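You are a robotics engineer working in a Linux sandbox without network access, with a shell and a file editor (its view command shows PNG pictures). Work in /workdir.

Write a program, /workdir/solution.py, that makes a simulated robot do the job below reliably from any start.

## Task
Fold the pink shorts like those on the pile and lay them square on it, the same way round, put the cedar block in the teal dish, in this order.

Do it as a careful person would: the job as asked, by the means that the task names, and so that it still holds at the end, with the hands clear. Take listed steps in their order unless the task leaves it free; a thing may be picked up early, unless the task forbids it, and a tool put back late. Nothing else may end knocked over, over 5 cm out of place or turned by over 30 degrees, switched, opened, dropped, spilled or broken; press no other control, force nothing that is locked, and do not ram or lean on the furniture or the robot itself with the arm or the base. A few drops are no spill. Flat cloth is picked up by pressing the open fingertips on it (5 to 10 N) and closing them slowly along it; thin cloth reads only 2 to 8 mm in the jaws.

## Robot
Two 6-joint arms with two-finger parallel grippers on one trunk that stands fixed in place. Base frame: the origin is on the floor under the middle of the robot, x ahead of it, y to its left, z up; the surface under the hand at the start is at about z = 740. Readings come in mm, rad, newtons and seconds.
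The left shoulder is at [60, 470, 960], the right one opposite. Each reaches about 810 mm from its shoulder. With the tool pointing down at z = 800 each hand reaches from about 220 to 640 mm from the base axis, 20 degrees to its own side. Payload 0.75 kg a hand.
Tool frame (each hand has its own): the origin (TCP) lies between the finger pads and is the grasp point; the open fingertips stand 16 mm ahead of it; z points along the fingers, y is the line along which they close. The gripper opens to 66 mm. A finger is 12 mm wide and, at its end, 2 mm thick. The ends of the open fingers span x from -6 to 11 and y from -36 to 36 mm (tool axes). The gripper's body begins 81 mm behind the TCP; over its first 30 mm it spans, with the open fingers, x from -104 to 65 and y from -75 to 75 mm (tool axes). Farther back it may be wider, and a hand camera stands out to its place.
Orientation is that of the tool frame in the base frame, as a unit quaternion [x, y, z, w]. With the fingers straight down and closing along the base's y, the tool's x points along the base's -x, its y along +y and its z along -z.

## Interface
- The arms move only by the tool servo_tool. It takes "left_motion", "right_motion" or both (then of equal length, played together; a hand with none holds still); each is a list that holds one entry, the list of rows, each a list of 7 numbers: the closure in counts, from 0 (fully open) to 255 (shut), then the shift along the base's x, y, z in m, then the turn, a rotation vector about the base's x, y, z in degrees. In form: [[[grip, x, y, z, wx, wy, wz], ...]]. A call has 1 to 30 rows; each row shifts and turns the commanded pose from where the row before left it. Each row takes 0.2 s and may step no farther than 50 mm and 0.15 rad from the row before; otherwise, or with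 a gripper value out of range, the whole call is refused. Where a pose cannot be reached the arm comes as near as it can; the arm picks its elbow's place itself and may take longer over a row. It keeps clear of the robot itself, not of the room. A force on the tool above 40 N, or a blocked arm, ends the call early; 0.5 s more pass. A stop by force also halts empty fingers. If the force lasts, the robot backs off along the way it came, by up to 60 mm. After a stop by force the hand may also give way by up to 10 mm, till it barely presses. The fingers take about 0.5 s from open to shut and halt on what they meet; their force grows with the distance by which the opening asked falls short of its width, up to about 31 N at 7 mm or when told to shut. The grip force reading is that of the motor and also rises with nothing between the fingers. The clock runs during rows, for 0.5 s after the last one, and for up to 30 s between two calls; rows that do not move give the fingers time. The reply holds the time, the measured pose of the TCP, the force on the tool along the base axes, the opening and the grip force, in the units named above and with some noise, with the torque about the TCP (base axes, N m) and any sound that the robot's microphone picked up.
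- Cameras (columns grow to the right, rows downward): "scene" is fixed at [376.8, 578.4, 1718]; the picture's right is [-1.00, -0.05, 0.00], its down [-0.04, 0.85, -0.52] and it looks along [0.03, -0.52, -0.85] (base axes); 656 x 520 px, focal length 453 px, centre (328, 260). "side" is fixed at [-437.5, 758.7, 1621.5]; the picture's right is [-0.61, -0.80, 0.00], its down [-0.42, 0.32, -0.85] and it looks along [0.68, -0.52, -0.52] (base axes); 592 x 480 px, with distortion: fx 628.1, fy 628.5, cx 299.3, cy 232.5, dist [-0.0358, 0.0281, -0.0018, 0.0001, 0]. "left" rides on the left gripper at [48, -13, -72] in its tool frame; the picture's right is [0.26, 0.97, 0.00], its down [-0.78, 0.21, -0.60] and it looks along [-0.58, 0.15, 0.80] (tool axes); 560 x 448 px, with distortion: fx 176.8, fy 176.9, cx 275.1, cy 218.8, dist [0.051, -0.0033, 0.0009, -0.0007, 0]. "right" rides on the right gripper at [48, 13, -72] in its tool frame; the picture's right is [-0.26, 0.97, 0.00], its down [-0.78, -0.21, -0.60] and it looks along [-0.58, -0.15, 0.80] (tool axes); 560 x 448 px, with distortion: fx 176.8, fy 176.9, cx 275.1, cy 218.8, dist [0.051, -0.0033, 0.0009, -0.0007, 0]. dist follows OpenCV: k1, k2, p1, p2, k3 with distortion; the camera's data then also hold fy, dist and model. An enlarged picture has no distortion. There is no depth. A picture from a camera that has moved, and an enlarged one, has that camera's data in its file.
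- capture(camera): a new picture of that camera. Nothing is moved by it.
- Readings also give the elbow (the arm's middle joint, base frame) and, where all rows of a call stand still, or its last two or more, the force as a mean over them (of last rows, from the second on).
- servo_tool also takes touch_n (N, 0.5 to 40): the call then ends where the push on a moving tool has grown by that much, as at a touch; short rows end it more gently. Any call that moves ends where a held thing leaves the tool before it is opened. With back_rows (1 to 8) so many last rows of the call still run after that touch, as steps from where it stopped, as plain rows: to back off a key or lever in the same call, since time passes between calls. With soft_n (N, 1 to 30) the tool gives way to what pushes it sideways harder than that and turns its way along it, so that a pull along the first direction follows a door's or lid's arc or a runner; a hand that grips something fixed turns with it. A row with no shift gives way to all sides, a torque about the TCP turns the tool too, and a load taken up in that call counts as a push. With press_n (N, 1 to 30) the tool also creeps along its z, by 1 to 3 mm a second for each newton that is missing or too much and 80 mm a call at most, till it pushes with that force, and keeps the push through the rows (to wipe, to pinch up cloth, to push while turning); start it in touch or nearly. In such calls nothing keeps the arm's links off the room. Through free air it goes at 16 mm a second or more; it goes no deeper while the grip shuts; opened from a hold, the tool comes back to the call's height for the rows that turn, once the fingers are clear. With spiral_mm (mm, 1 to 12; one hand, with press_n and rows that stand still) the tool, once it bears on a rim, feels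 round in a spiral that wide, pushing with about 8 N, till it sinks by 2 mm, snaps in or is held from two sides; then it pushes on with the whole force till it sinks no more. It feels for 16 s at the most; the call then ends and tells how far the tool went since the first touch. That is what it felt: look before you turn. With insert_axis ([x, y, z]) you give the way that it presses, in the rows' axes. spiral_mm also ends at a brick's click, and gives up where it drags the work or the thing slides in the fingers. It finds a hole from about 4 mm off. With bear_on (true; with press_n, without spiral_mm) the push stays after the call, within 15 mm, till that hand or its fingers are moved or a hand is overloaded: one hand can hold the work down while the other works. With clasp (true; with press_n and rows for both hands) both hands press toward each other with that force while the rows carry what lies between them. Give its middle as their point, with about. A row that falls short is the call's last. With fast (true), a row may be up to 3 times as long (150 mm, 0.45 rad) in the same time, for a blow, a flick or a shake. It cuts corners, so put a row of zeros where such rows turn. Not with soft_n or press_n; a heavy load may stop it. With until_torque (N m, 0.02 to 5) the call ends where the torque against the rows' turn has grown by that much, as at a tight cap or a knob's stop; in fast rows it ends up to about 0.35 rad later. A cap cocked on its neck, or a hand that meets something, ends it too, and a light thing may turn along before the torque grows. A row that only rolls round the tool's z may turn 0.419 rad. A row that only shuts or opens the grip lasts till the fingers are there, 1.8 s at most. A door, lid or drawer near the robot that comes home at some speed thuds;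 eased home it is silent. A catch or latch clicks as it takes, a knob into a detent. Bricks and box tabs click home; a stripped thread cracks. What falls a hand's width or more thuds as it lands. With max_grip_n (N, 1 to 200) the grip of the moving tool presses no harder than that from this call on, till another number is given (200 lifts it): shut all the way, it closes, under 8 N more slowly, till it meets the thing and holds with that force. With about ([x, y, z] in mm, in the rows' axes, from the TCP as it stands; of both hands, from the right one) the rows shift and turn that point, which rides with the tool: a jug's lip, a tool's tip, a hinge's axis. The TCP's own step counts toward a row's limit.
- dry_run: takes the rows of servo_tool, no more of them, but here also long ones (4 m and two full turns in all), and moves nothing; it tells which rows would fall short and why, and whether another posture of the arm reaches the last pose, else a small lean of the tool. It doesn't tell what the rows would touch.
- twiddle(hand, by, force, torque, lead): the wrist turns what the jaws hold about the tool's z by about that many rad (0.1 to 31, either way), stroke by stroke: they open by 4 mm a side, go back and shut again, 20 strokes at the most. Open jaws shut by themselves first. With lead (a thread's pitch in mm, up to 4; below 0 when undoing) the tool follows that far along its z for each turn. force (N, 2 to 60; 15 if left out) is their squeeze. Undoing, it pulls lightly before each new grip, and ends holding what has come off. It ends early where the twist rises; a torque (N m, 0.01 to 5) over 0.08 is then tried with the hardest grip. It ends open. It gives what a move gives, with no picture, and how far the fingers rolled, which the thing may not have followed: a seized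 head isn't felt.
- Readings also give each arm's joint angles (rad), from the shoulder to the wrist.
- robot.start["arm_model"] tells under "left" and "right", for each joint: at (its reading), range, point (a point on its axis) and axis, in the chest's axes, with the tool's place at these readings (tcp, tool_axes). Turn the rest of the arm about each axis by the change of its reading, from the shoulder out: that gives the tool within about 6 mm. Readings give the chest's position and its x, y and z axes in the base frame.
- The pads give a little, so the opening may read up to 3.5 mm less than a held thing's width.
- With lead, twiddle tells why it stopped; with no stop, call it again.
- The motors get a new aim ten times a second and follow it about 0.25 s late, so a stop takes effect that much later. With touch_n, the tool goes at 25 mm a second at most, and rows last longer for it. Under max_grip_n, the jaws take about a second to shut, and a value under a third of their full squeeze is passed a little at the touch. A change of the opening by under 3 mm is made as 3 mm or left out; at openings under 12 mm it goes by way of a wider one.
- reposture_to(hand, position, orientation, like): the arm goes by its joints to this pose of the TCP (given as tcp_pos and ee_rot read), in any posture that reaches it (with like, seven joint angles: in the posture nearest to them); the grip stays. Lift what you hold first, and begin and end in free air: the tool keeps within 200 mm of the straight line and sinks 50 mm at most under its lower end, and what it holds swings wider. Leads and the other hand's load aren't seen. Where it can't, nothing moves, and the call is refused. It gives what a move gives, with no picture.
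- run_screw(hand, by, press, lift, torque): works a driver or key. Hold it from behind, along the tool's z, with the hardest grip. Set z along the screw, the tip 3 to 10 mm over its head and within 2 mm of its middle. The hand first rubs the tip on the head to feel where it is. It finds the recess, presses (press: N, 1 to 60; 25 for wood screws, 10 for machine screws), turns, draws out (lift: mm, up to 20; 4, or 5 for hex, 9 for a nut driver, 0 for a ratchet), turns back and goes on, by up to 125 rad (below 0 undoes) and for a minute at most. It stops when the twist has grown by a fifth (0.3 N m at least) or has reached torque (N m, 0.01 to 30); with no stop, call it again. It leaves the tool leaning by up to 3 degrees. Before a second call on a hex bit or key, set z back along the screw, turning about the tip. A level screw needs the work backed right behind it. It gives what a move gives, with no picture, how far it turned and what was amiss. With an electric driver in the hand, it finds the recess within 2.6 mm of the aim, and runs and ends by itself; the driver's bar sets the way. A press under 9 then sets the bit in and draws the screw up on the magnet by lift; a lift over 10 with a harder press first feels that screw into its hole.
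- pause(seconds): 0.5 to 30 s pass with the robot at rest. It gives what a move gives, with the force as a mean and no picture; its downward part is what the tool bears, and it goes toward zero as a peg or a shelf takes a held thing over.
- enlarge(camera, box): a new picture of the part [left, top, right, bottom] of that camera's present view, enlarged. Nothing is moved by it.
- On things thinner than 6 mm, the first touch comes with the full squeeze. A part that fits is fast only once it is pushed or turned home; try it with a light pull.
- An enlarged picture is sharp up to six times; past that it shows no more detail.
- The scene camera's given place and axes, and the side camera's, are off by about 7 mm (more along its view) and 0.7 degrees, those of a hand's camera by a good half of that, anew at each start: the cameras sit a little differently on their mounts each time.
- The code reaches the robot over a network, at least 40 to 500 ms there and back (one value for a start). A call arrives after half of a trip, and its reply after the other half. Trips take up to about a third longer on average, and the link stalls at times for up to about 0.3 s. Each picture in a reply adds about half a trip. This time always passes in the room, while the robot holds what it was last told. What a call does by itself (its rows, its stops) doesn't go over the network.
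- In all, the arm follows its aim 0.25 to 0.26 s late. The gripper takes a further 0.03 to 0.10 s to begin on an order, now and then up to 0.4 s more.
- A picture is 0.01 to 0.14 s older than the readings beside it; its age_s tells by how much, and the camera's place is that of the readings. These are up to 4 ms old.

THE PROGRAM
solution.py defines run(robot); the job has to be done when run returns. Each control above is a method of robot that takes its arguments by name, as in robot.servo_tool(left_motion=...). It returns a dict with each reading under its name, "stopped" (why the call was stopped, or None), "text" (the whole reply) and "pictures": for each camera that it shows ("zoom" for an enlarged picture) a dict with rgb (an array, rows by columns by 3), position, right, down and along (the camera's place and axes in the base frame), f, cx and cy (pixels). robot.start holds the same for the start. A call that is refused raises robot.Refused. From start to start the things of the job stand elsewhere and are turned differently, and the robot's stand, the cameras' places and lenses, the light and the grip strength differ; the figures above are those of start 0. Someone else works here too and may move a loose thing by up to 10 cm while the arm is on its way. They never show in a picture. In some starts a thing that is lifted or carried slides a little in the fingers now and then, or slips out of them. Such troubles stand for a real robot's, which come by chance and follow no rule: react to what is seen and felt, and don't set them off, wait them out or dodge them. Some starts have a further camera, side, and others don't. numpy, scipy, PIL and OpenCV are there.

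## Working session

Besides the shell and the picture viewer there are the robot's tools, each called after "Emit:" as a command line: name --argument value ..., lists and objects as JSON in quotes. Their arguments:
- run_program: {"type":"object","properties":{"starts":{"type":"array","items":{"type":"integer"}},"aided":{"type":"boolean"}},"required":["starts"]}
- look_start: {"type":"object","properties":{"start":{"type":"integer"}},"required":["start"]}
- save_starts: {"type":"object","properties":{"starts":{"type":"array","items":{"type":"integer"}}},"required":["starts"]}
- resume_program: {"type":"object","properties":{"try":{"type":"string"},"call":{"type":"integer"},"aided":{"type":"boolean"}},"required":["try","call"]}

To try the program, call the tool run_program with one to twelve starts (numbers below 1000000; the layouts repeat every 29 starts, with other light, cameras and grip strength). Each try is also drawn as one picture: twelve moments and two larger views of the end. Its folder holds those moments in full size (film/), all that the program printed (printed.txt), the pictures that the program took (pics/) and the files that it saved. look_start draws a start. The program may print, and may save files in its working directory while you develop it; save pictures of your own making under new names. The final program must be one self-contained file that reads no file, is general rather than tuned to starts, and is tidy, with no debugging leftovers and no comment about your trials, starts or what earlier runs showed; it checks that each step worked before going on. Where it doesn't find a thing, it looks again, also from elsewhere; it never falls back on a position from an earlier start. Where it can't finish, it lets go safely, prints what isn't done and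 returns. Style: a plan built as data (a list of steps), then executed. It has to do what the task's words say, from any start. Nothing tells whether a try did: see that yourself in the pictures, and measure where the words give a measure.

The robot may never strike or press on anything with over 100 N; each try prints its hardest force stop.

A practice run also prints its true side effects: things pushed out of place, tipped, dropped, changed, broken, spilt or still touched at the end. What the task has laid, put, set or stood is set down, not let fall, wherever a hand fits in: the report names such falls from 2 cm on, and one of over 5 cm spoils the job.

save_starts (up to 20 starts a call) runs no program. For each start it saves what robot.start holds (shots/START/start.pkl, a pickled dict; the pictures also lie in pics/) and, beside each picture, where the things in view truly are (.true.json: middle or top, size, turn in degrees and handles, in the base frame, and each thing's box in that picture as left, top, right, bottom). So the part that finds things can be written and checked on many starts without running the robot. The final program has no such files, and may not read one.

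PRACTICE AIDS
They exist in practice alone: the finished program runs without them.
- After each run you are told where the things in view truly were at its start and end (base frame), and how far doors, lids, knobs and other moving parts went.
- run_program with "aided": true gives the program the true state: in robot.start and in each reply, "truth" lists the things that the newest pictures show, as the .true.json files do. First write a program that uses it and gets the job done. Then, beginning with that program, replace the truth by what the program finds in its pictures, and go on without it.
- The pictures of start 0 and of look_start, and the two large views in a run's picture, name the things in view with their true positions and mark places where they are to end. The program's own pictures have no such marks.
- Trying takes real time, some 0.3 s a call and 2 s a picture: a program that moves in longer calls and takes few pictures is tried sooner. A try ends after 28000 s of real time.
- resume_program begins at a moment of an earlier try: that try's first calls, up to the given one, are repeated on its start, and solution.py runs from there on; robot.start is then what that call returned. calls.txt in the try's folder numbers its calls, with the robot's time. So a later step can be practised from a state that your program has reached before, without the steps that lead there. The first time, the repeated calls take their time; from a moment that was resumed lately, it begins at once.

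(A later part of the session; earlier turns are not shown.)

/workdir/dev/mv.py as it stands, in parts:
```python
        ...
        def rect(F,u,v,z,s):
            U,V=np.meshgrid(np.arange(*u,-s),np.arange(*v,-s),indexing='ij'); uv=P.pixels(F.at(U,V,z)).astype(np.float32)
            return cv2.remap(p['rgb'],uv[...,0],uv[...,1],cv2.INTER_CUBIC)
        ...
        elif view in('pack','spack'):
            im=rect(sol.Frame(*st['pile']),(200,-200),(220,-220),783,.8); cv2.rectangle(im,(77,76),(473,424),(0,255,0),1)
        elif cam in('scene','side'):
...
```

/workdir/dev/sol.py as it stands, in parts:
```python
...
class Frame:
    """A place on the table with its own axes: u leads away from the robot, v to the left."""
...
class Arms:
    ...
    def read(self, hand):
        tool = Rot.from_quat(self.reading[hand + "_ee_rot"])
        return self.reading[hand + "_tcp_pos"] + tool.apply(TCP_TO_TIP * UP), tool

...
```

Emit:
run_program --starts '[33,3,7,28,37,26,10,19,23,0,5,21]' --aided true

```text
start 33: the program ran to its end; ended at 155 s after 127 calls; force stops 1, the hardest at 40 N; side effects: none; picture: runs/018_start33/film.png
truly, at the start (base frame, mm): pink shorts middle [476.0, 90.0, 743.0], its own corners (two of the hem, then the upper outer ends) [[238.0, -227.0, 746.0], [238.0, 407.0, 746.0], [718.0, 289.0, 746.0], [717.0, -105.0, 750.0]], the middle of its top edge [718.0, 90.0, 743.0], 100% lying open; cedar block middle [651.0, -271.0, 751.0], turned -57.0 degrees; teal dish top [627.0, 440.0, 744.0], turned -99.0 degrees; folded blue shorts middle [407.0, -418.0, 764.0], turned -89.0 degrees; folded yellow shorts middle [414.0, -424.0, 748.0], turned -91.0 degrees; teal dish middle [627.0, 440.0, 751.0], turned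 -99.0 degrees
truly, at the end (base frame, mm): pink shorts middle [396.0, -363.0, 789.0], its own corners (two of the hem, then the upper outer ends) [[407.0, -518.0, 776.0], [429.0, -492.0, 792.0], [473.0, -434.0, 773.0], [506.0, -454.0, 781.0]], the middle of its top edge [572.0, -273.0, 779.0], 27% lying open; cedar block middle [651.0, -271.0, 751.0], turned -57.0 degrees; teal dish top [627.0, 440.0, 744.0], turned -99.0 degrees; folded blue shorts middle [411.0, -394.0, 764.0], turned -87.0 degrees; folded yellow shorts middle [418.0, -394.0, 748.0], turned -90.0 degrees; teal dish middle [627.0, 440.0, 751.0], turned -99.0 degrees
Not done: return_pile

start 3: the program ran to its end; ended at 202 s after 135 calls; force stops 0; side effects: none; picture: runs/018_start3/film.png
truly, at the start (base frame, mm): pink shorts middle [426.0, 90.0, 743.0], its own corners (two of the hem, then the upper outer ends) [[188.0, -227.0, 746.0], [188.0, 407.0, 746.0], [668.0, 289.0, 746.0], [667.0, -105.0, 750.0]], the middle of its top edge [668.0, 90.0, 743.0], 100% lying open; cedar block middle [638.0, -433.0, 751.0], turned -116.0 degrees; teal dish top [612.0, 424.0, 744.0], turned -82.0 degrees; folded blue shorts middle [359.0, -423.0, 764.0], turned -89.0 degrees; folded yellow shorts middle [365.0, -428.0, 748.0], turned -92.0 degrees; teal dish middle [612.0, 424.0, 751.0], turned -82.0 degrees
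truly, at the end (base frame, mm): pink shorts middle [348.0, -391.0, 784.0], its own corners (two of the hem, then the upper outer ends) [[381.0, -520.0, 773.0], [418.0, -540.0, 784.0], [469.0, -461.0, 773.0], [497.0, -453.0, 787.0]], the middle of its top edge [503.0, -280.0, 768.0], 30% lying open; cedar block middle [615.0, 416.0, 755.0], turned 174.0 degrees; teal dish top [612.0, 424.0, 744.0], turned -82.0 degrees; teal dish middle [612.0, 424.0, 751.0], turned -82.0 degrees; folded blue shorts middle [366.0, -410.0, 764.0], turned -89.0 degrees; folded yellow shorts middle [376.0, -409.0, 748.0], turned -92.0 degrees

start 7: the program ran to its end; ended at 34 s after 32 calls; force stops 0; side effects: none; picture: runs/018_start7/film.png
truly, at the start (base frame, mm): pink shorts middle [476.0, 40.0, 743.0], its own corners (two of the hem, then the upper outer ends) [[238.0, -277.0, 746.0], [238.0, 357.0, 746.0], [718.0, 239.0, 746.0], [717.0, -155.0, 750.0]], the middle of its top edge [718.0, 40.0, 743.0], 100% lying open; cedar block middle [646.0, -395.0, 751.0], turned -134.0 degrees; teal dish top [451.0, 439.0, 744.0], turned -82.0 degrees; teal dish middle [451.0, 439.0, 751.0], turned -82.0 degrees; folded blue shorts middle [367.0, -443.0, 764.0], turned -84.0 degrees; folded yellow shorts middle [373.0, -448.0, 748.0], turned -87.0 degrees
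truly, at the end (base frame, mm): pink shorts middle [471.0, 59.0, 742.0], its own corners (two of the hem, then the upper outer ends) [[248.0, -233.0, 742.0], [196.0, 300.0, 742.0], [685.0, 280.0, 745.0], [723.0, -114.0, 749.0]], the middle of its top edge [706.0, 81.0, 743.0], 96% lying open; cedar block middle [646.0, -395.0, 751.0], turned -134.0 degrees; teal dish top [451.0, 439.0, 744.0], turned -82.0 degrees; teal dish middle [451.0, 439.0, 751.0], turned -82.0 degrees
Not done: legs

start 28: the program ran to its end; ended at 165 s after 149 calls; force stops 0; side effects: none; picture: runs/018_start28/film.png
truly, at the start (base frame, mm): pink shorts middle [426.0, 40.0, 743.0], its own corners (two of the hem, then the upper outer ends) [[188.0, -277.0, 746.0], [188.0, 357.0, 746.0], [668.0, 239.0, 746.0], [667.0, -155.0, 750.0]], the middle of its top edge [668.0, 40.0, 743.0], 100% lying open; cedar block middle [655.0, -400.0, 751.0], turned 0.0 degrees; teal dish top [550.0, 409.0, 744.0], turned -112.0 degrees; folded blue shorts middle [406.0, -473.0, 764.0], turned -90.0 degrees; teal dish middle [550.0, 409.0, 751.0], turned -112.0 degrees
truly, at the end (base frame, mm): pink shorts middle [387.0, -436.0, 787.0], its own corners (two of the hem, then the upper outer ends) [[401.0, -591.0, 773.0], [413.0, -610.0, 785.0], [512.0, -497.0, 773.0], [544.0, -497.0, 787.0]], the middle of its top edge [545.0, -307.0, 777.0], 29% lying open; cedar block middle [550.0, 411.0, 755.0], turned -6.0 degrees; teal dish top [550.0, 409.0, 744.0], turned -112.0 degrees; teal dish middle [550.0, 409.0, 751.0], turned -112.0 degrees; folded blue shorts middle [412.0, -457.0, 764.0], turned -88.0 degrees; folded yellow shorts middle [420.0, -457.0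, 748.0], turned -91.0 degrees

start 37: the program ran to its end; ended at 203 s after 156 calls; force stops 0; side effects: fs shorts is still touched; picture: runs/018_start37/film.png
truly, at the start (base frame, mm): pink shorts middle [426.0, -10.0, 743.0], its own corners (two of the hem, then the upper outer ends) [[188.0, -327.0, 746.0], [188.0, 307.0, 746.0], [668.0, 189.0, 746.0], [667.0, -205.0, 750.0]], the middle of its top edge [668.0, -10.0, 743.0], 100% lying open; cedar block middle [614.0, -477.0, 751.0], turned 45.0 degrees; teal dish top [555.0, 341.0, 744.0], turned -103.0 degrees; teal dish middle [555.0, 341.0, 751.0], turned -103.0 degrees
truly, at the end (base frame, mm): pink shorts middle [294.0, -466.0, 784.0], its own corners (two of the hem, then the upper outer ends) [[305.0, -627.0, 773.0], [321.0, -634.0, 785.0], [426.0, -541.0, 773.0], [462.0, -534.0, 787.0]], the middle of its top edge [473.0, -358.0, 774.0], 30% lying open; cedar block middle [550.0, 334.0, 755.0], turned -16.0 degrees; teal dish top [555.0, 341.0, 744.0], turned -103.0 degrees; teal dish middle [555.0, 341.0, 751.0], turned -103.0 degrees; folded blue shorts middle [326.0, -493.0, 764.0], turned -97.0 degrees; folded yellow shorts middle [335.0, -493.0, 748.0], turned -100.0 degrees

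start 26: the program ran to its end; ended at 30 s after 32 calls; force stops 0; side effects: none; picture: runs/018_start26/film.png
truly, at the start (base frame, mm): pink shorts middle [476.0, -10.0, 743.0], its own corners (two of the hem, then the upper outer ends) [[238.0, -327.0, 746.0], [238.0, 307.0, 746.0], [718.0, 189.0, 746.0], [717.0, -205.0, 750.0]], the middle of its top edge [718.0, -10.0, 743.0], 100% lying open; cedar block middle [635.0, -452.0, 751.0], turned -126.0 degrees; teal dish top [624.0, 378.0, 744.0], turned -103.0 degrees; folded blue shorts middle [413.0, -486.0, 764.0], turned -89.0 degrees
truly, at the end (base frame, mm): pink shorts middle [475.0, 45.0, 742.0], its own corners (two of the hem, then the upper outer ends) [[257.0, -250.0, 742.0], [195.0, 278.0, 743.0], [685.0, 272.0, 745.0], [730.0, -121.0, 749.0]], the middle of its top edge [710.0, 74.0, 743.0], 96% lying open; cedar block middle [635.0, -452.0, 751.0], turned -126.0 degrees; teal dish top [624.0, 378.0, 744.0], turned -103.0 degrees; teal dish middle [624.0, 378.0, 751.0], turned -103.0 degrees
Not done: legs

start 10: the program ran to its end; ended at 87 s after 75 calls; force stops 1, the hardest at 42 N; side effects: fs pile was pushed out of place; fs shorts is still touched; picture: runs/018_start10/film.png
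truly, at the start (base frame, mm): pink shorts middle [476.0, -60.0, 743.0], its own corners (two of the hem, then the upper outer ends) [[238.0, -377.0, 746.0], [238.0, 257.0, 746.0], [718.0, 139.0, 746.0], [717.0, -255.0, 750.0]], the middle of its top edge [718.0, -60.0, 743.0], 100% lying open; cedar block middle [615.0, -551.0, 751.0], turned 141.0 degrees; teal dish top [531.0, 336.0, 744.0], turned -76.0 degrees; folded blue shorts middle [410.0, -549.0, 764.0], turned -85.0 degrees; folded yellow shorts middle [417.0, -554.0, 748.0], turned -88.0 degrees; teal dish middle [531.0, 336.0, 751.0], turned -76.0 degrees
truly, at the end (base frame, mm): pink shorts middle [450.0, 81.0, 748.0], its own corners (two of the hem, then the upper outer ends) [[198.0, -56.0, 746.0], [290.0, 161.0, 741.0], [702.0, 57.0, 742.0], [662.0, 57.0, 763.0]], the middle of its top edge [636.0, 235.0, 743.0], 44% lying open; cedar block middle [615.0, -551.0, 751.0], turned 141.0 degrees; teal dish top [531.0, 336.0, 744.0], turned -76.0 degrees; folded blue shorts middle [401.0, -252.0, 764.0], turned -85.0 degrees; folded yellow shorts middle [407.0, -258.0, 748.0], turned -87.0 degrees; teal dish middle [531.0, 336.0, 751.0], turned -76.0 degrees
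Not done: empty

start 19: the program ran to its end; ended at 31 s after 32 calls; force stops 0; side effects: none; picture: runs/018_start19/film.png
truly, at the start (base frame, mm): pink shorts middle [476.0, -60.0, 743.0], its own corners (two of the hem, then the upper outer ends) [[238.0, -377.0, 746.0], [238.0, 257.0, 746.0], [718.0, 139.0, 746.0], [717.0, -255.0, 750.0]], the middle of its top edge [718.0, -60.0, 743.0], 100% lying open; cedar block middle [721.0, -427.0, 751.0], turned -169.0 degrees; teal dish top [585.0, 321.0, 744.0], turned -84.0 degrees; folded blue shorts middle [391.0, -545.0, 764.0], turned -83.0 degrees; folded yellow shorts middle [398.0, -550.0, 748.0], turned -86.0 degrees; teal dish middle [585.0, 321.0, 751.0], turned -84.0 degrees
truly, at the end (base frame, mm): pink shorts middle [468.0, 50.0, 743.0], its own corners (two of the hem, then the upper outer ends) [[253.0, -245.0, 742.0], [184.0, 281.0, 741.0], [669.0, 278.0, 745.0], [725.0, -112.0, 749.0]], the middle of its top edge [703.0, 83.0, 742.0], 94% lying open; cedar block middle [721.0, -427.0, 751.0], turned -169.0 degrees; teal dish top [585.0, 321.0, 744.0], turned -84.0 degrees; teal dish middle [585.0, 321.0, 751.0], turned -84.0 degrees
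Not done: legs

start 23: the program ran to its end; ended at 249 s after 149 calls; force stops 0; side effects: none; picture: runs/018_start23/film.png
truly, at the start (base frame, mm): pink shorts middle [426.0, -60.0, 743.0], its own corners (two of the hem, then the upper outer ends) [[188.0, -377.0, 746.0], [188.0, 257.0, 746.0], [668.0, 139.0, 746.0], [667.0, -255.0, 750.0]], the middle of its top edge [668.0, -60.0, 743.0], 100% lying open; cedar block middle [629.0, -427.0, 751.0], turned 170.0 degrees; teal dish top [586.0, 275.0, 744.0], turned -64.0 degrees; folded blue shorts middle [380.0, -547.0, 764.0], turned -93.0 degrees; folded yellow shorts middle [386.0, -553.0, 748.0], turned -96.0 degrees
truly, at the end (base frame, mm): pink shorts middle [351.0, -522.0, 786.0], its own corners (two of the hem, then the upper outer ends) [[335.0, -671.0, 773.0], [404.0, -666.0, 786.0], [492.0, -603.0, 776.0], [523.0, -582.0, 781.0]], the middle of its top edge [503.0, -417.0, 774.0], 30% lying open; cedar block middle [593.0, 280.0, 755.0], turned 158.0 degrees; teal dish top [587.0, 289.0, 744.0], turned -65.0 degrees; teal dish middle [587.0, 289.0, 751.0], turned -65.0 degrees; folded blue shorts middle [384.0, -534.0, 764.0], turned -91.0 degrees; folded yellow shorts middle [391.0, -534.0, 748.0], turned -93.0 degrees

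start 0: the program ran to its end; ended at 156 s after 135 calls; force stops 0; side effects: fs shorts is still touched; picture: runs/018_start0/film.png
truly, at the start (base frame, mm): pink shorts middle [426.0, 90.0, 743.0], its own corners (two of the hem, then the upper outer ends) [[188.0, -227.0, 746.0], [188.0, 407.0, 746.0], [668.0, 289.0, 746.0], [667.0, -105.0, 750.0]], the middle of its top edge [668.0, 90.0, 743.0], 100% lying open; cedar block middle [622.0, -364.0, 751.0], turned 84.0 degrees; teal dish top [558.0, 427.0, 744.0], turned -95.0 degrees; folded blue shorts middle [311.0, -415.0, 764.0], turned -91.0 degrees; folded yellow shorts middle [317.0, -420.0, 748.0], turned -94.0 degrees; teal dish middle [558.0, 427.0, 751.0], turned -95.0 degrees
truly, at the end (base frame, mm): pink shorts middle [291.0, -376.0, 785.0], its own corners (two of the hem, then the upper outer ends) [[344.0, -526.0, 773.0], [370.0, -529.0, 787.0], [409.0, -451.0, 773.0], [446.0, -444.0, 790.0]], the middle of its top edge [454.0, -265.0, 774.0], 29% lying open; cedar block middle [562.0, 423.0, 755.0], turned -6.0 degrees; teal dish top [558.0, 427.0, 744.0], turned -95.0 degrees; teal dish middle [558.0, 427.0, 751.0], turned -95.0 degrees; folded blue shorts middle [318.0, -402.0, 764.0], turned -93.0 degrees; folded yellow shorts middle [329.0, -401.0, 748.0], turned -96.0 degrees

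start 5: the program ran to its end; ended at 196 s after 135 calls; force stops 0; side effects: none; picture: runs/018_start5/film.png
truly, at the start (base frame, mm): pink shorts middle [426.0, 90.0, 743.0], its own corners (two of the hem, then the upper outer ends) [[188.0, -227.0, 746.0], [188.0, 407.0, 746.0], [668.0, 289.0, 746.0], [667.0, -105.0, 750.0]], the middle of its top edge [668.0, 90.0, 743.0], 100% lying open; cedar block middle [659.0, -393.0, 751.0], turned -101.0 degrees; teal dish top [521.0, 498.0, 744.0], turned -113.0 degrees; folded blue shorts middle [310.0, -417.0, 764.0], turned -89.0 degrees; folded yellow shorts middle [317.0, -423.0, 748.0], turned -92.0 degrees; teal dish middle [521.0, 498.0, 751.0], turned -113.0 degrees
truly, at the end (base frame, mm): pink shorts middle [331.0, -359.0, 789.0], its own corners (two of the hem, then the upper outer ends) [[324.0, -550.0, 774.0], [388.0, -363.0, 773.0], [418.0, -304.0, 776.0], [492.0, -427.0, 761.0]], the middle of its top edge [441.0, -247.0, 773.0], 30% lying open; cedar block middle [517.0, 500.0, 755.0], turned -176.0 degrees; teal dish top [521.0, 498.0, 744.0], turned -113.0 degrees; teal dish middle [521.0, 498.0, 751.0], turned -113.0 degrees; folded blue shorts middle [333.0, -410.0, 764.0], turned -86.0 degrees; folded yellow shorts middle [342.0, -408.0, 748.0], turned -88.0 degrees

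start 21: the program ran to its end; ended at 205 s after 161 calls; force stops 1, the hardest at 40 N; side effects: none; picture: runs/018_start21/film.png
truly, at the start (base frame, mm): pink shorts middle [426.0, 40.0, 743.0], its own corners (two of the hem, then the upper outer ends) [[188.0, -277.0, 746.0], [188.0, 357.0, 746.0], [668.0, 239.0, 746.0], [667.0, -155.0, 750.0]], the middle of its top edge [668.0, 40.0, 743.0], 100% lying open; cedar block middle [719.0, -252.0, 751.0], turned -98.0 degrees; teal dish top [638.0, 364.0, 744.0], turned -117.0 degrees; folded blue shorts middle [342.0, -457.0, 764.0], turned -80.0 degrees; folded yellow shorts middle [349.0, -462.0, 748.0], turned -83.0 degrees; teal dish middle [638.0, 364.0, 751.0], turned -117.0 degrees
truly, at the end (base frame, mm): pink shorts middle [363.0, -361.0, 778.0], its own corners (two of the hem, then the upper outer ends) [[377.0, -626.0, 747.0], [387.0, -182.0, 742.0], [412.0, -278.0, 742.0], [495.0, -464.0, 774.0]], the middle of its top edge [488.0, -268.0, 765.0], 37% lying open; cedar block middle [631.0, 363.0, 755.0], turned 169.0 degrees; teal dish top [637.0, 364.0, 744.0], turned -117.0 degrees; teal dish middle [637.0, 364.0, 751.0], turned -117.0 degrees; folded blue shorts middle [342.0, -452.0, 764.0], turned -85.0 degrees; folded yellow shorts middle [350.0, -451.0, 748.0], turned -87.0 degrees
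```

```bash
cd /workdir; python3 dev/sum.py 018 'w!hr' | sed 's/ HALVED/\n   H/; s/ RES/\n   R/' | cut -c1-330; python3 dev/mv.py pack 4 390 018 end
```

```text
0 | 28:l8.3r3.9 32:l4.8r3.5
   H [[188,-49,763],[183,-56,742],[631,90,742],[668,38,759]] [666,221,742] 782.0 46:r0.0 | 66:l7.1r11.8 67:l6.9r10.2
   R [[173,-280,1],[198,-280,11],[232,-202,1],[270,-193,17],[268,-13,2]] 47.0 pile [372,-255] 11.0 84:r2.0 85:r0.0 <109 look_for:676 left hand , : row 8 (row 8: the arm would meet the other arm; short by 21.0 mm and 0.0 ra>
3 | 28:l4.8r3.5
   H [[204,-59,772],[189,-61,742],[657,59,741],[680,42,760]] [673,219,741] 776.0 46:r0.0 | 66:l14.0r13.1 67:l7.1r11.3 70:l6.9r7.6
   R [[152,-268,1],[189,-289,12],[240,-211,1],[268,-203,15],[278,-30,-4]] 47.0 pile [402,-259] 6.0 84:r14.0 85:r0.0 <109 look_for:676 left hand , : row 8 (row 8: the arm would meet the other arm; short by 19.0 mm and 0.0 ra>
5 | 28:l6.1r4.6 32:l4.6r4.6
   H [[212,-73,770],[187,-60,741],[663,24,741],[689,37,756]] [676,216,742] 773.0 46:r0.0 | 66:l7.6r10.3 67:l6.8r6.1
   R [[124,-297,2],[199,-114,1],[232,-57,4],[296,-184,-11],[258,-1,1]] 55.0 pile [366,-265] 13.0 84:r0.0 <109 look_for:676 left hand , : row 8 (row 8: the arm would meet the other arm; short by 25.0 mm and 0.0 ra>
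7 <25 press:372 left hand , : row 3 (row 3: joint 2 at its end (1 is at the shoulder); short by 5.0 mm an> | 27:l0.0r0.0 PRINT Not done: legs
10 | 28:l4.5r7.5 29:l4.2r3.0
   H [[203,-71,742],[273,155,741],[707,51,741],[669,45,765]] [649,227,745] 776.0 46:r0.0 <71 press:375  row 3 (right hand): the force on the tool passed its limit at 42 N (t> | 73:l5.4r0.0 PRINT Not done: empty
19 <25 press:372 left hand , : row 5 (row 5: joint 2 at its end (1 is at the shoulder); short by 20.0 mm a> | 27:l0.0r0.0 PRINT Not done: legs
21 | 28:l4.4r3.9
   H [[308,-163,742],[167,-38,742],[602,73,741],[730,39,749]] [674,196,741] 780.0 46:r0.0 | 66:l8.6r2.9 67:l7.0r2.9 <74 cross_fold:653 left hand , : row 14 (row 14: the arm would meet the robot's body; short by 7.0 mm and 0.>
   R [[163,-336,-22],[246,112,-31],[222,17,-25],[271,-196,11],[309,-6,-2]] 62.0 pile [380,-340] 8.0 84:r0.0 <101 take_block:735  row 3 (right hand): the force on the tool passed its limit at 40 N (tright hand , : row > 113:r8.1 <135 look_for:676 left hand , : row 8 (row 8: the arm would meet the other arm; short by 30.0 mm and 0
23 | 28:l4.4r3.4
   H [[174,-61,770],[150,-41,743],[634,-28,744],[655,-22,749]] [636,149,741] 772.0 46:r0.0 | 73:l7.8r6.1 81:l6.6r5.5
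   R [[91,-292,1],[163,-286,13],[249,-220,4],[280,-199,9],[253,-33,2]] 46.0 pile [398,-269] 7.0 91:r0.4 <123 look_for:676 left hand , : row 8 (row 8: the arm would meet the other arm; short by 21.0 mm and 0.0 ra>
26 <25 press:372 left hand , : row 3 (row 3: joint 2 at its end (1 is at the shoulder); short by 5.0 mm an> | 27:l0.0r0.0 PRINT Not done: legs
28 | 28:l6.2r4.3 29:l5.1r4.3
   H [[197,-66,758],[215,-69,741],[682,44,742],[675,34,767]] [672,227,754] 776.0 46:r0.0 | 73:l6.6r3.9
   R [[122,-290,1],[134,-310,13],[238,-201,1],[270,-202,15],[277,-12,5]] 51.0 pile [399,-263] 7.0 91:r0.0 <123 look_for:676 left hand , : row 8 (row 8: the arm would meet the other arm; short by 22.0 mm and 0.0 ra>
33 | 28:l5.3r4.1
   H [[194,-78,769],[178,-61,741],[596,136,742],[669,38,748]] [655,230,752] 774.0 46:r0.0 <47 shove:582  row 11 (right hand): the force on the tool passed its limit at 40 N (> | 80:l8.7r9.9 81:l7.8r8.1 85:l7.1r8.1
   R [[130,-283,4],[153,-257,20],[199,-201,1],[232,-223,9],[304,-45,7]] 51.0 pile [397,-276] 6.0 98:r0.0 PRINT Not done: return_pile
37 | 28:l5.3r5.3
   H [[185,-50,754],[181,-46,741],[654,29,741],[658,38,769]] [662,219,747] 775.0 46:r0.0 | 73:l6.1r6.7 81:l5.6r5.9
   R [[135,-294,1],[151,-299,13],[244,-193,1],[278,-182,15],[268,-6,2]] 44.0 pile [386,-264] 6.0 91:r0.0 <130 look_for:676 left hand , : row 8 (row 8: the arm would meet the other arm; short by 27.0 mm and 0.0 ra>
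```

View /workdir/dev/v.png

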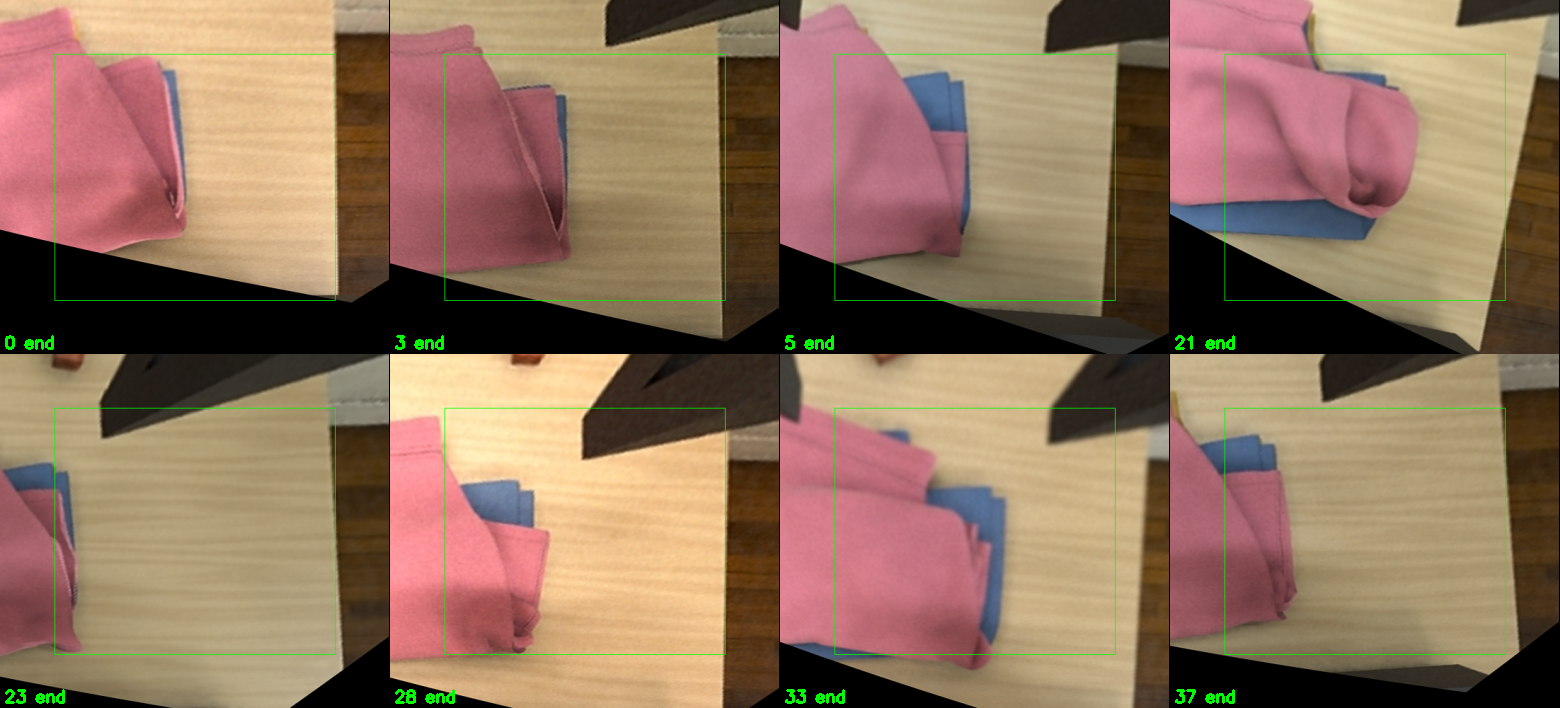

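```bash
cd /workdir; python3 - <<'E'
s=open('dev/mv.py').read()
s=s.replace("im=rect(sol.Frame(*st['pile']),","t=[l for l in L if l.startswith(f' RESULT {tag} ')][-1].split(); im=rect(sol.Frame(*json.loads(t[-2]),float(t[-1])),")
open('dev/mv.py','w').write(s)
E
python3 dev/mv.py pack 4 390 018 end; python3 dev/sum.py 018 'np' 0 3 23 28 37 33 5 21| sed 's/\. / /g; s/  */ /g; s/ 0\.[0-9]* [01]\.[0-9]*//g' | cut -c1-700; grep -A9 "goal" runs/018_start33/log.txt | cut -c1-250;  grep -B1 -A12 "STEP deliver" runs/018_start21/log.txt | cut -c1-250; grep -B3 "joint 2" runs/018_start19/log.txt | cut -c1-330
```

```text
0 [304.7,-411.7,-1.7] err[-6.3,3.3,-0.7] goal [392.0,-250.0] shove [ 304.7 -411.7 -1.7] way [ 87.3 161.7 8.7] u -60; [366.7,-252.2,10.3] err[-6.3,2.8,-0.7] [366.8,-249.6,10.2] err[-6.2,5.4,-0.8] shove [ 366.8 -249.6 10.2] way [ -62 -162 -11.9] u 100;
3 [351.0,-417.7,-0.1] err[-8.0,5.3,-1.1] goal [392.0,-250.0] shove [ 3.510e+02 -4.177e+02 -1.000e-01] way [ 41 167.7 7.1] u -29; [394.5,-256.5,5.1] err[-7.5,2.5,-0.9] [394.1,-257.2,4.9] err[-7.9,1.8,-1.1] shove [ 394.1 -257.2 4.9] way [ -43.1 -160.6 -5.1] u 68;
5 [300.7,-413.6,0.7] err[-9.3,3.4,-0.3] goal [392.0,-251.9] shove [ 300.7 -413.6 0.7] way [ 91.3 161.7 6.3] u -63; [355.7,-261.7,13.9] err[-11.3,3.3,0.9] [355.9,-259.7,14.5] err[-11.1,5.3,1.5] shove [ 355.9 -259.7 14.5] way [ -55.2 -153.9 -13.8] u 100;
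21 [339.7,-454.0,10.2] err[-2.3,3.0,0.2] goal [392.0,-326.7] shove [ 339.7 -454 10.2] way [ 52.3 127.3 -3.2] u -100; [377.0,-337.3,9.1] err[-3.0,2.7,1.1] [379.8,-335.7,9.3] err[-0.2,4.3,1.3] shove [ 379.8 -335.7 9.3] way [ -40.1 -118.3 0.9] u 85;
23 [370.8,-542.5,-4.6] err[-9.2,4.5,-1.6] goal [392.0,-261.2] shove [ 370.8 -542.5 -4.6] way [ 10.6 140.6 5.8] u 13; [387.2,-407.1,-0.4] err[-7.8,3.9,-1.4] shove [ 3.872e+02 -4.071e+02 -4.000e-01] way [ 4.8 145.9 7.4] u 11; [391.1,-263.9,6.7] err[-6.9,5.1,-0.3] [391.4,-269.7,6.8] err[-6.6,-0.7,-0.2] shove [ 391.4 -269.7 6.8] way [ -10.3 -136.4 -5.7] u 45; shove [ 394.8 -391.4 2.6] way [ -24 -151 -7.2] u 47;
28 [399.0,-470.7,-1.5] err[-7.0,2.3,-1.5] goal [392.0,-250.0] shove [ 399 -470.7 -1.5] way [ -3.5 110.4 4.2] u 23; [400.3,-370.7,1.5] err[-5.7,2.3,-0.5] shove [ 400.3 -370.7 1.5] way [ -8.3 120.7 5.5] u 22; [394.1,-261.5,5.7] err[-4.9,1.5,-0.3] [392.6,-261.8,5.6] err[-6.4,1.2,-0.4] shove [ 392.6 -261.8 5.6] way [ 3.2 -104.4 -3.5] u 23; shove [ 392 -360.3 3.7] way [ 7 -110.4 -5.2] u 16;
33 [403.0,-410.3,0.8] err[-4.0,7.7,-0.2] goal [392.0,-258.8] shove [ 403 -410.3 0.8] way [-11 151.5 6.2] u 21; [399.4,-313.5,6.0] err[-2.6,3.5,-0.0] shove [ 399.4 -313.5 6 ] way [-7.4 54.7 1 ] u 13; [394.8,-277.2,6.4] err[-2.2,1.8,0.4] shove [ 394.8 -277.2 6.4] way [-2.8 18.4 0.6] u 22; [394.3,-274.4,6.6] err[-2.7,1.6,0.6] [393.8,-272.9,5.9] err[-3.2,3.1,-0.1] shove [ 393.8 -272.9 5.9] way [ 9.2 -137.4 -5.1] u 17; shove [ 410.1 -373.2 4.4] way [ -7.1 -37.1 -3.6] u 88; shove [ 410.4 -373.6 3.5] way [ -7.4 -36.7 -2.7] u 77; shove [ 410.3 -373.3 3.7] way [ -7.4 -37 -2.9] u 80;
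37 [332.7,-502.2,-5.3] err[-0.3,0.8,-1.3] goal [392.0,-250.0] shove [ 332.7 -502.2 -5.3] way [ 29.7 126.1 6.2] u -7; [359.6,-386.8,1.7] err[0.6,-0.8,-1.3] shove [ 359.6 -386.8 1.7] way [ 32.4 136.8 5.3] u -33; [388.2,-265.0,6.2] err[2.2,-1.0,0.2] [385.8,-267.7,6.0] err[-0.2,-3.7,-0.0] shove [ 385.8 -267.7 6 ] way [ -26.6 -117.2 -5.7] u 72; shove [ 372.4 -371 3.9] way [ -39.7 -131.2 -9.3] u 83; shove [ 334.5 -483.6 -6.9] way [ -1.8 -18.5 1.6] u -44;
 goal [392.0,-258.8]
 n: shove [ 403.  -410.3    0.8] way [-11.  151.5   6.2] u 21;
46 shove:579 t=56.0 r[427,-601,769] e[0,-1,6] F[1,-1,4] w=0.0 g=20.7 a[-0.4,-0.1,-0.3] tilt=27.6 
47 shove:582 t=58.8 r[433,-476,746] e[0,-56,1] F[-3,1,0] w=0.0 g=20.9 a[-1.3,-0.6,-4.3] tilt=26.7 !! stopped in row 11 (right hand): the force on the tool passed its limit at 40 N (
48 shove:584 t=60.4 r[440,-509,886] e[3,1,-8] F[2,0,-6] w=0.0 g=0.1 a[0.7,1.0,-0.0] tilt=28.8 
49 see_pile:553 t=62.2 r[387,-319,1081] e[5,-4,1] F[-8,-3,-5] w=66.0 g=0.1 a[0.1,0.0,0.6] tilt=0.1 
 FIND PILE [399.4,-313.5,6.0] err[-2.6,3.5,-0.0] 0.95 0.95 r[-0.4,-0.2,-0.5,-2.4,1.1,-2.8]off[1,-2,5]
 n: shove [ 399.4 -313.5    6. ] way [-7.4 54.7  1. ] u 13;
53 shove:579 t=66.2 r[437,-501,768] e[5,-1,5] F[1,-1,4] w=0.0 g=22.0 a[-0.1,-0.7,0.1] tilt=27.8 
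54 shove:582 t=68.0 r[430,-436,745] e[5,-15,1] F[5,-3,0] w=0.0 g=22.2 a[-0.1,-0.2,-1.4] tilt=27.9 
 FIND PACKET [366.1,-375.1,17.4] err[24.1,76.9,12.4] 0.68 0.42 r[0.3,0.3,0.1,0.7,-0.2,-1.4]off[-3,-2,-1]
STEP deliver_block W=790
91 look_for:676 t=121.3 r[469,-401,1018] e[-1,-1,-2] F[-9,-2,-3] w=66.0 g=0.1 a[-0.4,1.4,0.3] tilt=-0.4 
 FIND BLOCK [707.5,-246.9,10.1] err[-11.5,5.1,18.1] 0.53 0.61 r[0.0,0.0,0.0,0.0,0.0,0.0]off[-2,-3,-1]
95 take_block:726 t=124.4 r[470,-401,1018] e[0,-1,-2] F[-10,-1,-2] w=66.0 g=0.0 a[-0.4,1.1,0.3] tilt=-0.4 
96 hover:700 t=126.5 r[676,-261,841] e[-3,-4,-9] F[-14,-4,1] w=66.0 g=0.0 a[-0.8,1.8,-0.4] tilt=-0.2 
 FIND BLOCK [720.5,-248.7,83.5] err[1.5,3.3,1.5] 0.53 1.0 r[0.5,0.4,0.1,3.3,-2.4,-2.9]off[-4,0,-3]
100 take_block:733 t=129.8 r[721,-248,770] e[-3,-1,-10] F[-20,-7,4] w=66.0 g=0.0 a[-0.7,1.2,0.1] tilt=-0.3 
101 take_block:735 t=131.4 r[727,-247,767] e[1,1,17] F[-6,-2,1] w=66.0 g=0.1 a[-0.3,0.2,0.1] tilt=-0.2 !! stopped in row 3 (right hand): the force on the tool passed its limit at 40 N (tright hand out of reach, approached as far as the arm can: row 3
102 take_block:739 t=132.3 r[727,-246,767] e[0,0,0] F[-6,-2,1] w=66.0 g=0.1 a[-0.0,0.0,-0.0] tilt=-0.2 
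103 take_block:740 t=133.4 r[731,-246,863] e[4,1,6] F[-14,-4,2] w=66.0 g=0.1 a[0.1,-0.9,-0.1] tilt=-0.4 
104 look_for:676 t=135.3 r[528,-244,960] e[8,3,0] F[16,8,2] w=66.0 g=0.1 a[-0.7,-0.6,0.1] tilt=-0.7 
 FIND BLOCK [718.0,-247.6,84.9] err[-1.0,4.4,2.9] 0.61 1.0 r[0.1,0.4,-0.0,1.3,-0.5,-0.8]off[-2,-1,-1]
108 draw_block:712 t=138.6 r[525,-245,958] e[5,2,-2] F[16,8,2] w=66.0 g=0.0 a[-0.9,-0.0,0.1] tilt=-0.9 
20 halve:500 t=22.2 l[578,146,890] e[-8,6,-2] F[-8,6,3] w=66.0 g=0.1 a[-0.0,0.9,-0.2] tilt=-0.2 r[309,-12,899] e[1,-4,-3] F[-7,-11,-2] w=66.0 g=0.1 a[-0.3,-0.4,-0.0] tilt=-0.4 
 FIND JOINED [715.6,68.2,6.4,43.4,10.2,-0.2,-8.7]  0.86 0.72 l[-0.5,0.4,0.3,2.8,4.1,0.4]off[-7,12,3] r[-0.2,0.3,0.4,0.4,-6.1,-3.3]off[-6,4,7]
 gap -29.4 [300.2,21.6,742.0] [667.9,62.8,742.0]
25 press:372 t=27.2 l[664,65,785] e[-5,6,23] F[-20,19,8] w=66.0 g=0.0 a[-0.2,0.1,-0.6] tilt=-0.2 r[302,16,759] e[1,-2,5] F[0,2,4] w=66.0 g=0.1 a[0.1,-0.6,-0.2] tilt=0.1 !! left hand out of reach, approached as far as the arm can: row 5 (row 5: joint 2 at its end (1 is at the shoulder); short by 20.0 mm and 0.0 rad)
```

View /workdir/dev/v.png

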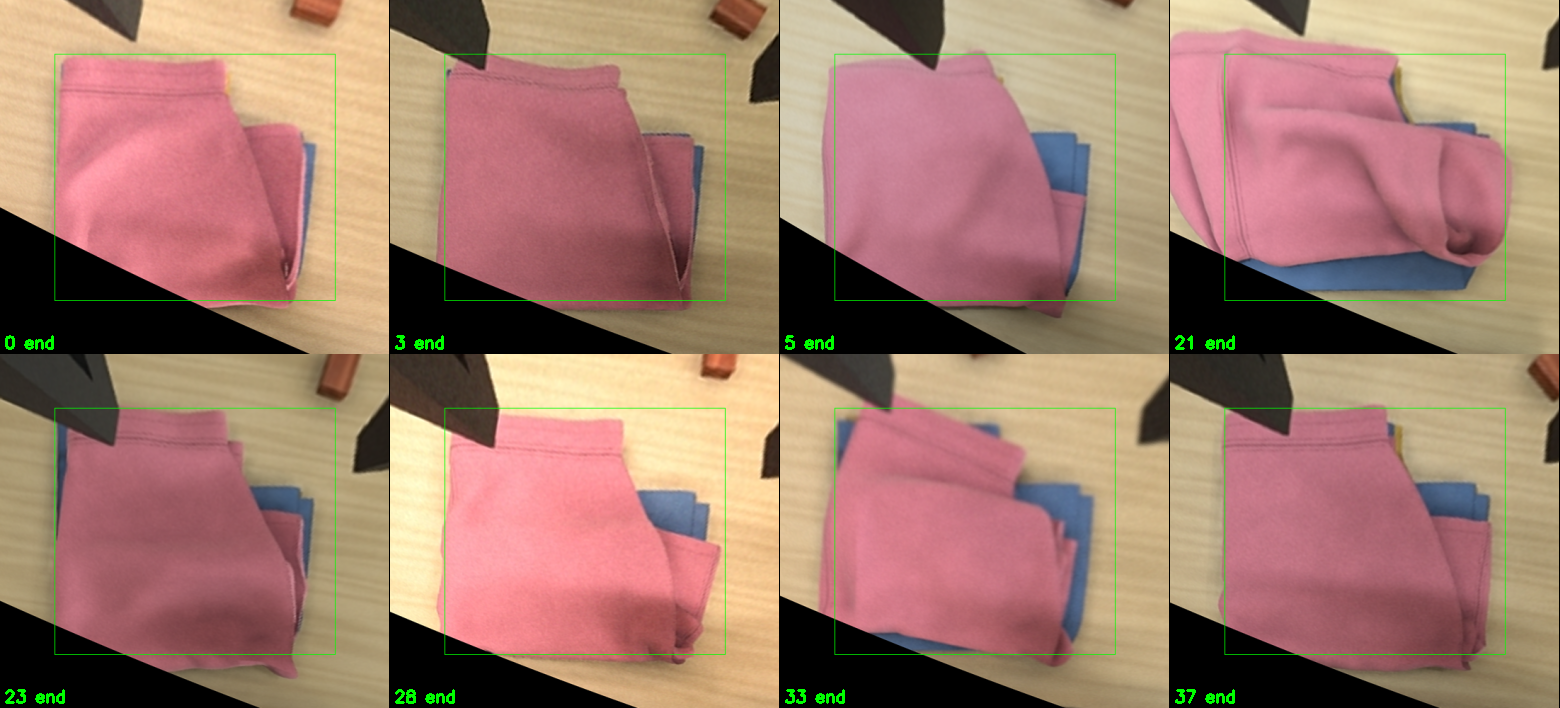

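```bash
cd /workdir; grep -E "shove:582" runs/018_start{33,0,3,23,28,37,5,21,10}/log.txt | cut -c14-140 | sed 's/log.txt//; s/w=.*a\[/a[/' ; grep -E "PACKET" runs/018_start*/log.txt | cut -c14-100|sed 's/log.txt//'; for s in 33 10 21 0; do grep -E "SNAP (slid|pressed|test|hang) " runs/018_start$s/log.txt | cut -c6-120; done; python3 dev/mv.py right 4 400 018 test 33 10 21 0 3 5 23 28
```

```text
t33/:47 shove:582 t=58.8 r[433,-476,746] e[0,-56,1] F[-3,1,0] a[-1.3,-0.6,-4.3] tilt=26.7 !! stopped in row
t33/:54 shove:582 t=68.0 r[430,-436,745] e[5,-15,1] F[5,-3,0] a[-0.1,-0.2,-1.4] tilt=27.9 
t33/:61 shove:582 t=76.9 r[437,-429,745] e[3,-10,1] F[2,-4,4] a[-0.0,-0.2,-1.0] tilt=28.0 
t33/:99 shove:582 t=121.4 r[415,-245,741] e[-3,0,-5] F[9,12,-5] a[-1.0,1.0,1.4] tilt=-28.9 
t33/:106 shove:582 t=130.9 r[482,-235,740] e[-7,10,-5] F[12,14,-1] a[-0.5,0.6,2.7] tilt=-28.5 
t33/:113 shove:582 t=140.1 r[472,-238,740] e[-5,7,-5] F[11,12,-4] a[-1.0,1.0,2.2] tilt=-28.9 
t33/:120 shove:582 t=149.6 r[474,-236,740] e[-6,8,-6] F[10,15,0] a[-0.6,1.0,2.7] tilt=-28.5 
t0/:47 shove:582 t=57.8 r[345,-420,745] e[-8,1,0] F[-5,-2,2] a[0.0,0.5,-0.1] tilt=28.1 
t0/:85 shove:582 t=103.9 r[406,-251,740] e[-4,-1,-9] F[12,11,-9] a[-1.1,0.2,0.6] tilt=-29.1 
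t3/:47 shove:582 t=70.2 r[378,-417,748] e[-5,0,5] F[-7,-1,4] a[0.5,0.2,-0.5] tilt=28.6 
t3/:85 shove:582 t=130.9 r[414,-253,742] e[-5,0,-6] F[11,11,-8] a[-0.2,0.1,0.6] tilt=-28.2 
t23/:47 shove:582 t=80.8 r[393,-568,742] e[-5,-2,-4] F[8,-7,-6] a[-0.4,0.8,-0.3] tilt=27.6 
t23/:54 shove:582 t=94.3 r[416,-425,742] e[-7,-1,-3] F[-3,0,-2] a[-0.7,0.7,-0.3] tilt=27.4 
t23/:92 shove:582 t=156.7 r[411,-226,743] e[-12,15,-5] F[6,15,-3] a[-1.1,0.5,2.3] tilt=-29.0 
t23/:99 shove:582 t=170.7 r[426,-378,743] e[-5,4,-4] F[8,6,-8] a[-1.2,0.8,1.2] tilt=-29.2 
t28/:47 shove:582 t=55.5 r[419,-525,740] e[-7,-1,-4] F[10,-6,-8] a[1.4,0.8,-0.5] tilt=29.5 
t28/:54 shove:582 t=65.0 r[427,-414,740] e[-7,-3,-3] F[4,-2,-6] a[1.0,1.0,-0.6] tilt=29.1 
t28/:92 shove:582 t=105.9 r[404,-194,743] e[-9,7,-5] F[9,15,-4] a[0.6,0.4,1.4] tilt=-27.4 
t28/:99 shove:582 t=115.6 r[411,-293,744] e[-9,14,1] F[4,12,1] a[1.1,0.2,2.1] tilt=-26.9 
t37/:47 shove:582 t=60.6 r[354,-541,743] e[-4,0,0] F[7,-7,-8] a[1.3,0.5,-0.4] tilt=29.3 
t37/:54 shove:582 t=71.6 r[373,-419,747] e[-6,-2,3] F[-8,-1,4] a[0.9,0.4,-0.1] tilt=28.9 
t37/:92 shove:582 t=121.1 r[423,-213,743] e[-7,7,-6] F[12,15,-4] a[0.1,0.2,1.4] tilt=-27.9 
t37/:99 shove:582 t=132.3 r[424,-338,744] e[-6,8,-2] F[10,8,-6] a[0.5,0.8,0.8] tilt=-27.6 
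t37/:106 shove:582 t=142.7 r[302,-330,744] e[-2,4,1] F[7,11,-7] a[0.6,-0.1,0.4] tilt=-27.4 
t5/:47 shove:582 t=72.8 r[343,-422,744] e[-7,1,-3] F[-3,-1,-5] a[0.0,1.1,-0.1] tilt=28.1 
t5/:85 shove:582 t=128.0 r[394,-246,741] e[-5,2,-8] F[9,11,-9] a[-1.0,0.4,1.1] tilt=-29.0 
t21/:47 shove:582 t=65.7 r[308,-504,743] e[-5,-2,-1] F[4,-6,-6] a[-0.3,0.4,-0.1] tilt=27.8 
t21/:85 shove:582 t=113.9 r[395,-269,747] e[1,8,0] F[7,12,1] a[-0.3,0.1,1.2] tilt=-28.3 
t10/:47 shove:582 t=56.6 r[410,-567,741] e[-5,-4,-3] F[9,-8,-5] a[0.6,0.3,-1.4] tilt=28.6 
t10/:54 shove:582 t=66.7 r[416,-416,743] e[-3,-3,-2] F[9,-5,-6] a[0.6,0.5,-1.2] tilt=28.6 
t0/: FIND PACKET [363.5,-249.1,8.6] err[-8.5,5.9,-2.4] 0.86 0.78 r[0.0,-0.1,-0.3
t0/: FIND PACKET [310.0,-401.5,-2.8] err[-8.0,0.5,0.2] 0.81 0.65 r[0.4,-0.6,-0.7
t21/: FIND PACKET [409.4,-256.1,14.9] err[29.4,83.9,6.9] 0.69 0.48 r[-0.1,0.1,0.
t21/: FIND PACKET [366.1,-375.1,17.4] err[24.1,76.9,12.4] 0.68 0.42 r[0.3,0.3,0.
t23/: FIND PACKET [382.3,-267.6,1.3] err[-15.7,1.4,-5.7] 0.84 0.73 r[0.0,-0.4,-0
t23/: FIND PACKET [385.9,-388.7,-2.9] err[-15.1,0.3,-7.9] 0.84 0.74 r[0.1,-0.3,-
t23/: FIND PACKET [366.9,-534.1,-8.4] err[-17.1,-0.1,-7.4] 0.84 0.71 r[-0.0,-0.6
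t28/: FIND PACKET [398.4,-254.8,5.3] err[-0.6,8.2,-1.7] 0.78 0.8 r[-0.9,0.3,-0.3
t28/: FIND PACKET [398.0,-353.5,3.4] err[-2.0,1.5,-0.6] 0.77 0.8 r[-1.2,0.0,0.1,
t28/: FIND PACKET [408.0,-451.1,0.6] err[-4.0,5.9,-1.4] 0.76 0.72 r[-1.6,0.0,-0.
t3/: FIND PACKET [391.4,-251.3,4.5] err[-10.6,7.7,-1.5] 0.89 0.92 r[-0.1,-0.1,-0
t3/: FIND PACKET [355.6,-403.8,-1.1] err[-10.4,6.2,-2.1] 0.88 0.85 r[-0.2,-0.6,-
t33/: FIND PACKET [409.4,-269.7,-5.1] err[12.4,6.3,-11.1] 0.77 0.56 r[-0.5,-0.8,
t33/: FIND PACKET [425.8,-370.5,-6.6] err[14.8,22.5,-9.6] 0.78 0.63 r[-0.3,-0.3,
t33/: FIND PACKET [426.2,-371.2,-7.5] err[15.2,21.8,-10.5] 0.77 0.6 r[-0.3,-0.4,
t33/: FIND PACKET [426.1,-370.7,-7.3] err[15.1,22.3,-10.3] 0.78 0.6 r[-0.3,-0.3,
t33/: FIND PACKET [426.5,-370.4,-7.4] err[15.5,23.6,-10.4] 0.78 0.6 r[-0.3,-0.2,
t37/: FIND PACKET [376.7,-261.3,3.3] err[-9.3,2.7,-2.7] 0.82 0.8 r[-0.1,-0.6,0.5
t37/: FIND PACKET [363.5,-364.2,1.2] err[0.5,4.8,-0.8] 0.81 0.63 r[-0.9,-0.3,0.2
t37/: FIND PACKET [327.1,-475.3,-9.6] err[1.1,5.7,0.4] 0.76 0.63 r[-1.4,-0.7,-0.
t37/: FIND PACKET [327.2,-486.9,-6.9] err[1.2,6.1,0.1] 0.77 0.65 r[-1.5,-0.6,0.0
t5/: FIND PACKET [359.0,-244.1,16.5] err[-7.0,20.9,3.5] 0.82 0.58 r[0.0,0.2,-0.2
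t5/: FIND PACKET [329.6,-390.5,6.4] err[-3.4,19.5,2.4] 0.76 0.64 r[-0.1,0.1,-0.6
 slid 14 [[245,-250,742],[220,381,744],[684,289,745],[717,-104,749]] [701,91,742] 757.0
 pressed 27 [[230,-202,742],[201,333,743],[693,283,745],[714,-111,749]] [712,84,743] 758.0
 test 31 [[239,-182,753],[193,286,754],[685,260,749],[718,-73,749]] [703,97,787] 818.0
 hang 33 [[215,-317,803],[176,-296,801],[578,-53,789],[612,-108,787]] [617,-53,968] 1053.0
 slid 14 [[275,-299,745],[198,330,742],[679,272,745],[722,-121,749]] [702,74,742] 768.0
 pressed 27 [[248,-245,742],[189,287,742],[678,271,745],[722,-122,749]] [704,73,743] 766.0
 test 31 [[243,-220,744],[193,283,745],[682,240,749],[718,-89,749]] [693,73,786] 814.0
 hang 33 [[184,-241,808],[257,92,743],[640,-68,783],[616,-123,800]] [613,-57,956] 1053.0
 slid 14 [[204,-279,744],[173,355,744],[641,269,745],[673,-124,749]] [657,71,742] 757.0
 pressed 27 [[183,-222,742],[160,312,742],[651,263,745],[669,-131,749]] [666,64,743] 756.0
 test 31 [[192,-201,747],[162,280,755],[652,236,746],[674,-97,749]] [662,75,784] 810.0
 hang 33 [[281,-185,741],[192,-284,813],[598,-77,773],[682,-71,813]] [634,-56,951] 1052.0
 slid 14 [[194,-253,742],[177,383,745],[637,283,745],[666,-110,749]] [652,85,742] 757.0
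 pressed 27 [[182,-206,742],[148,323,743],[640,281,745],[665,-113,749]] [658,82,743] 756.0
 test 31 [[183,-180,748],[144,277,755],[635,254,746],[665,-77,749]] [651,91,798] 813.0
 hang 33 [[195,-271,808],[175,-245,788],[591,-59,779],[612,-95,796]] [620,-51,958] 1052.0
```

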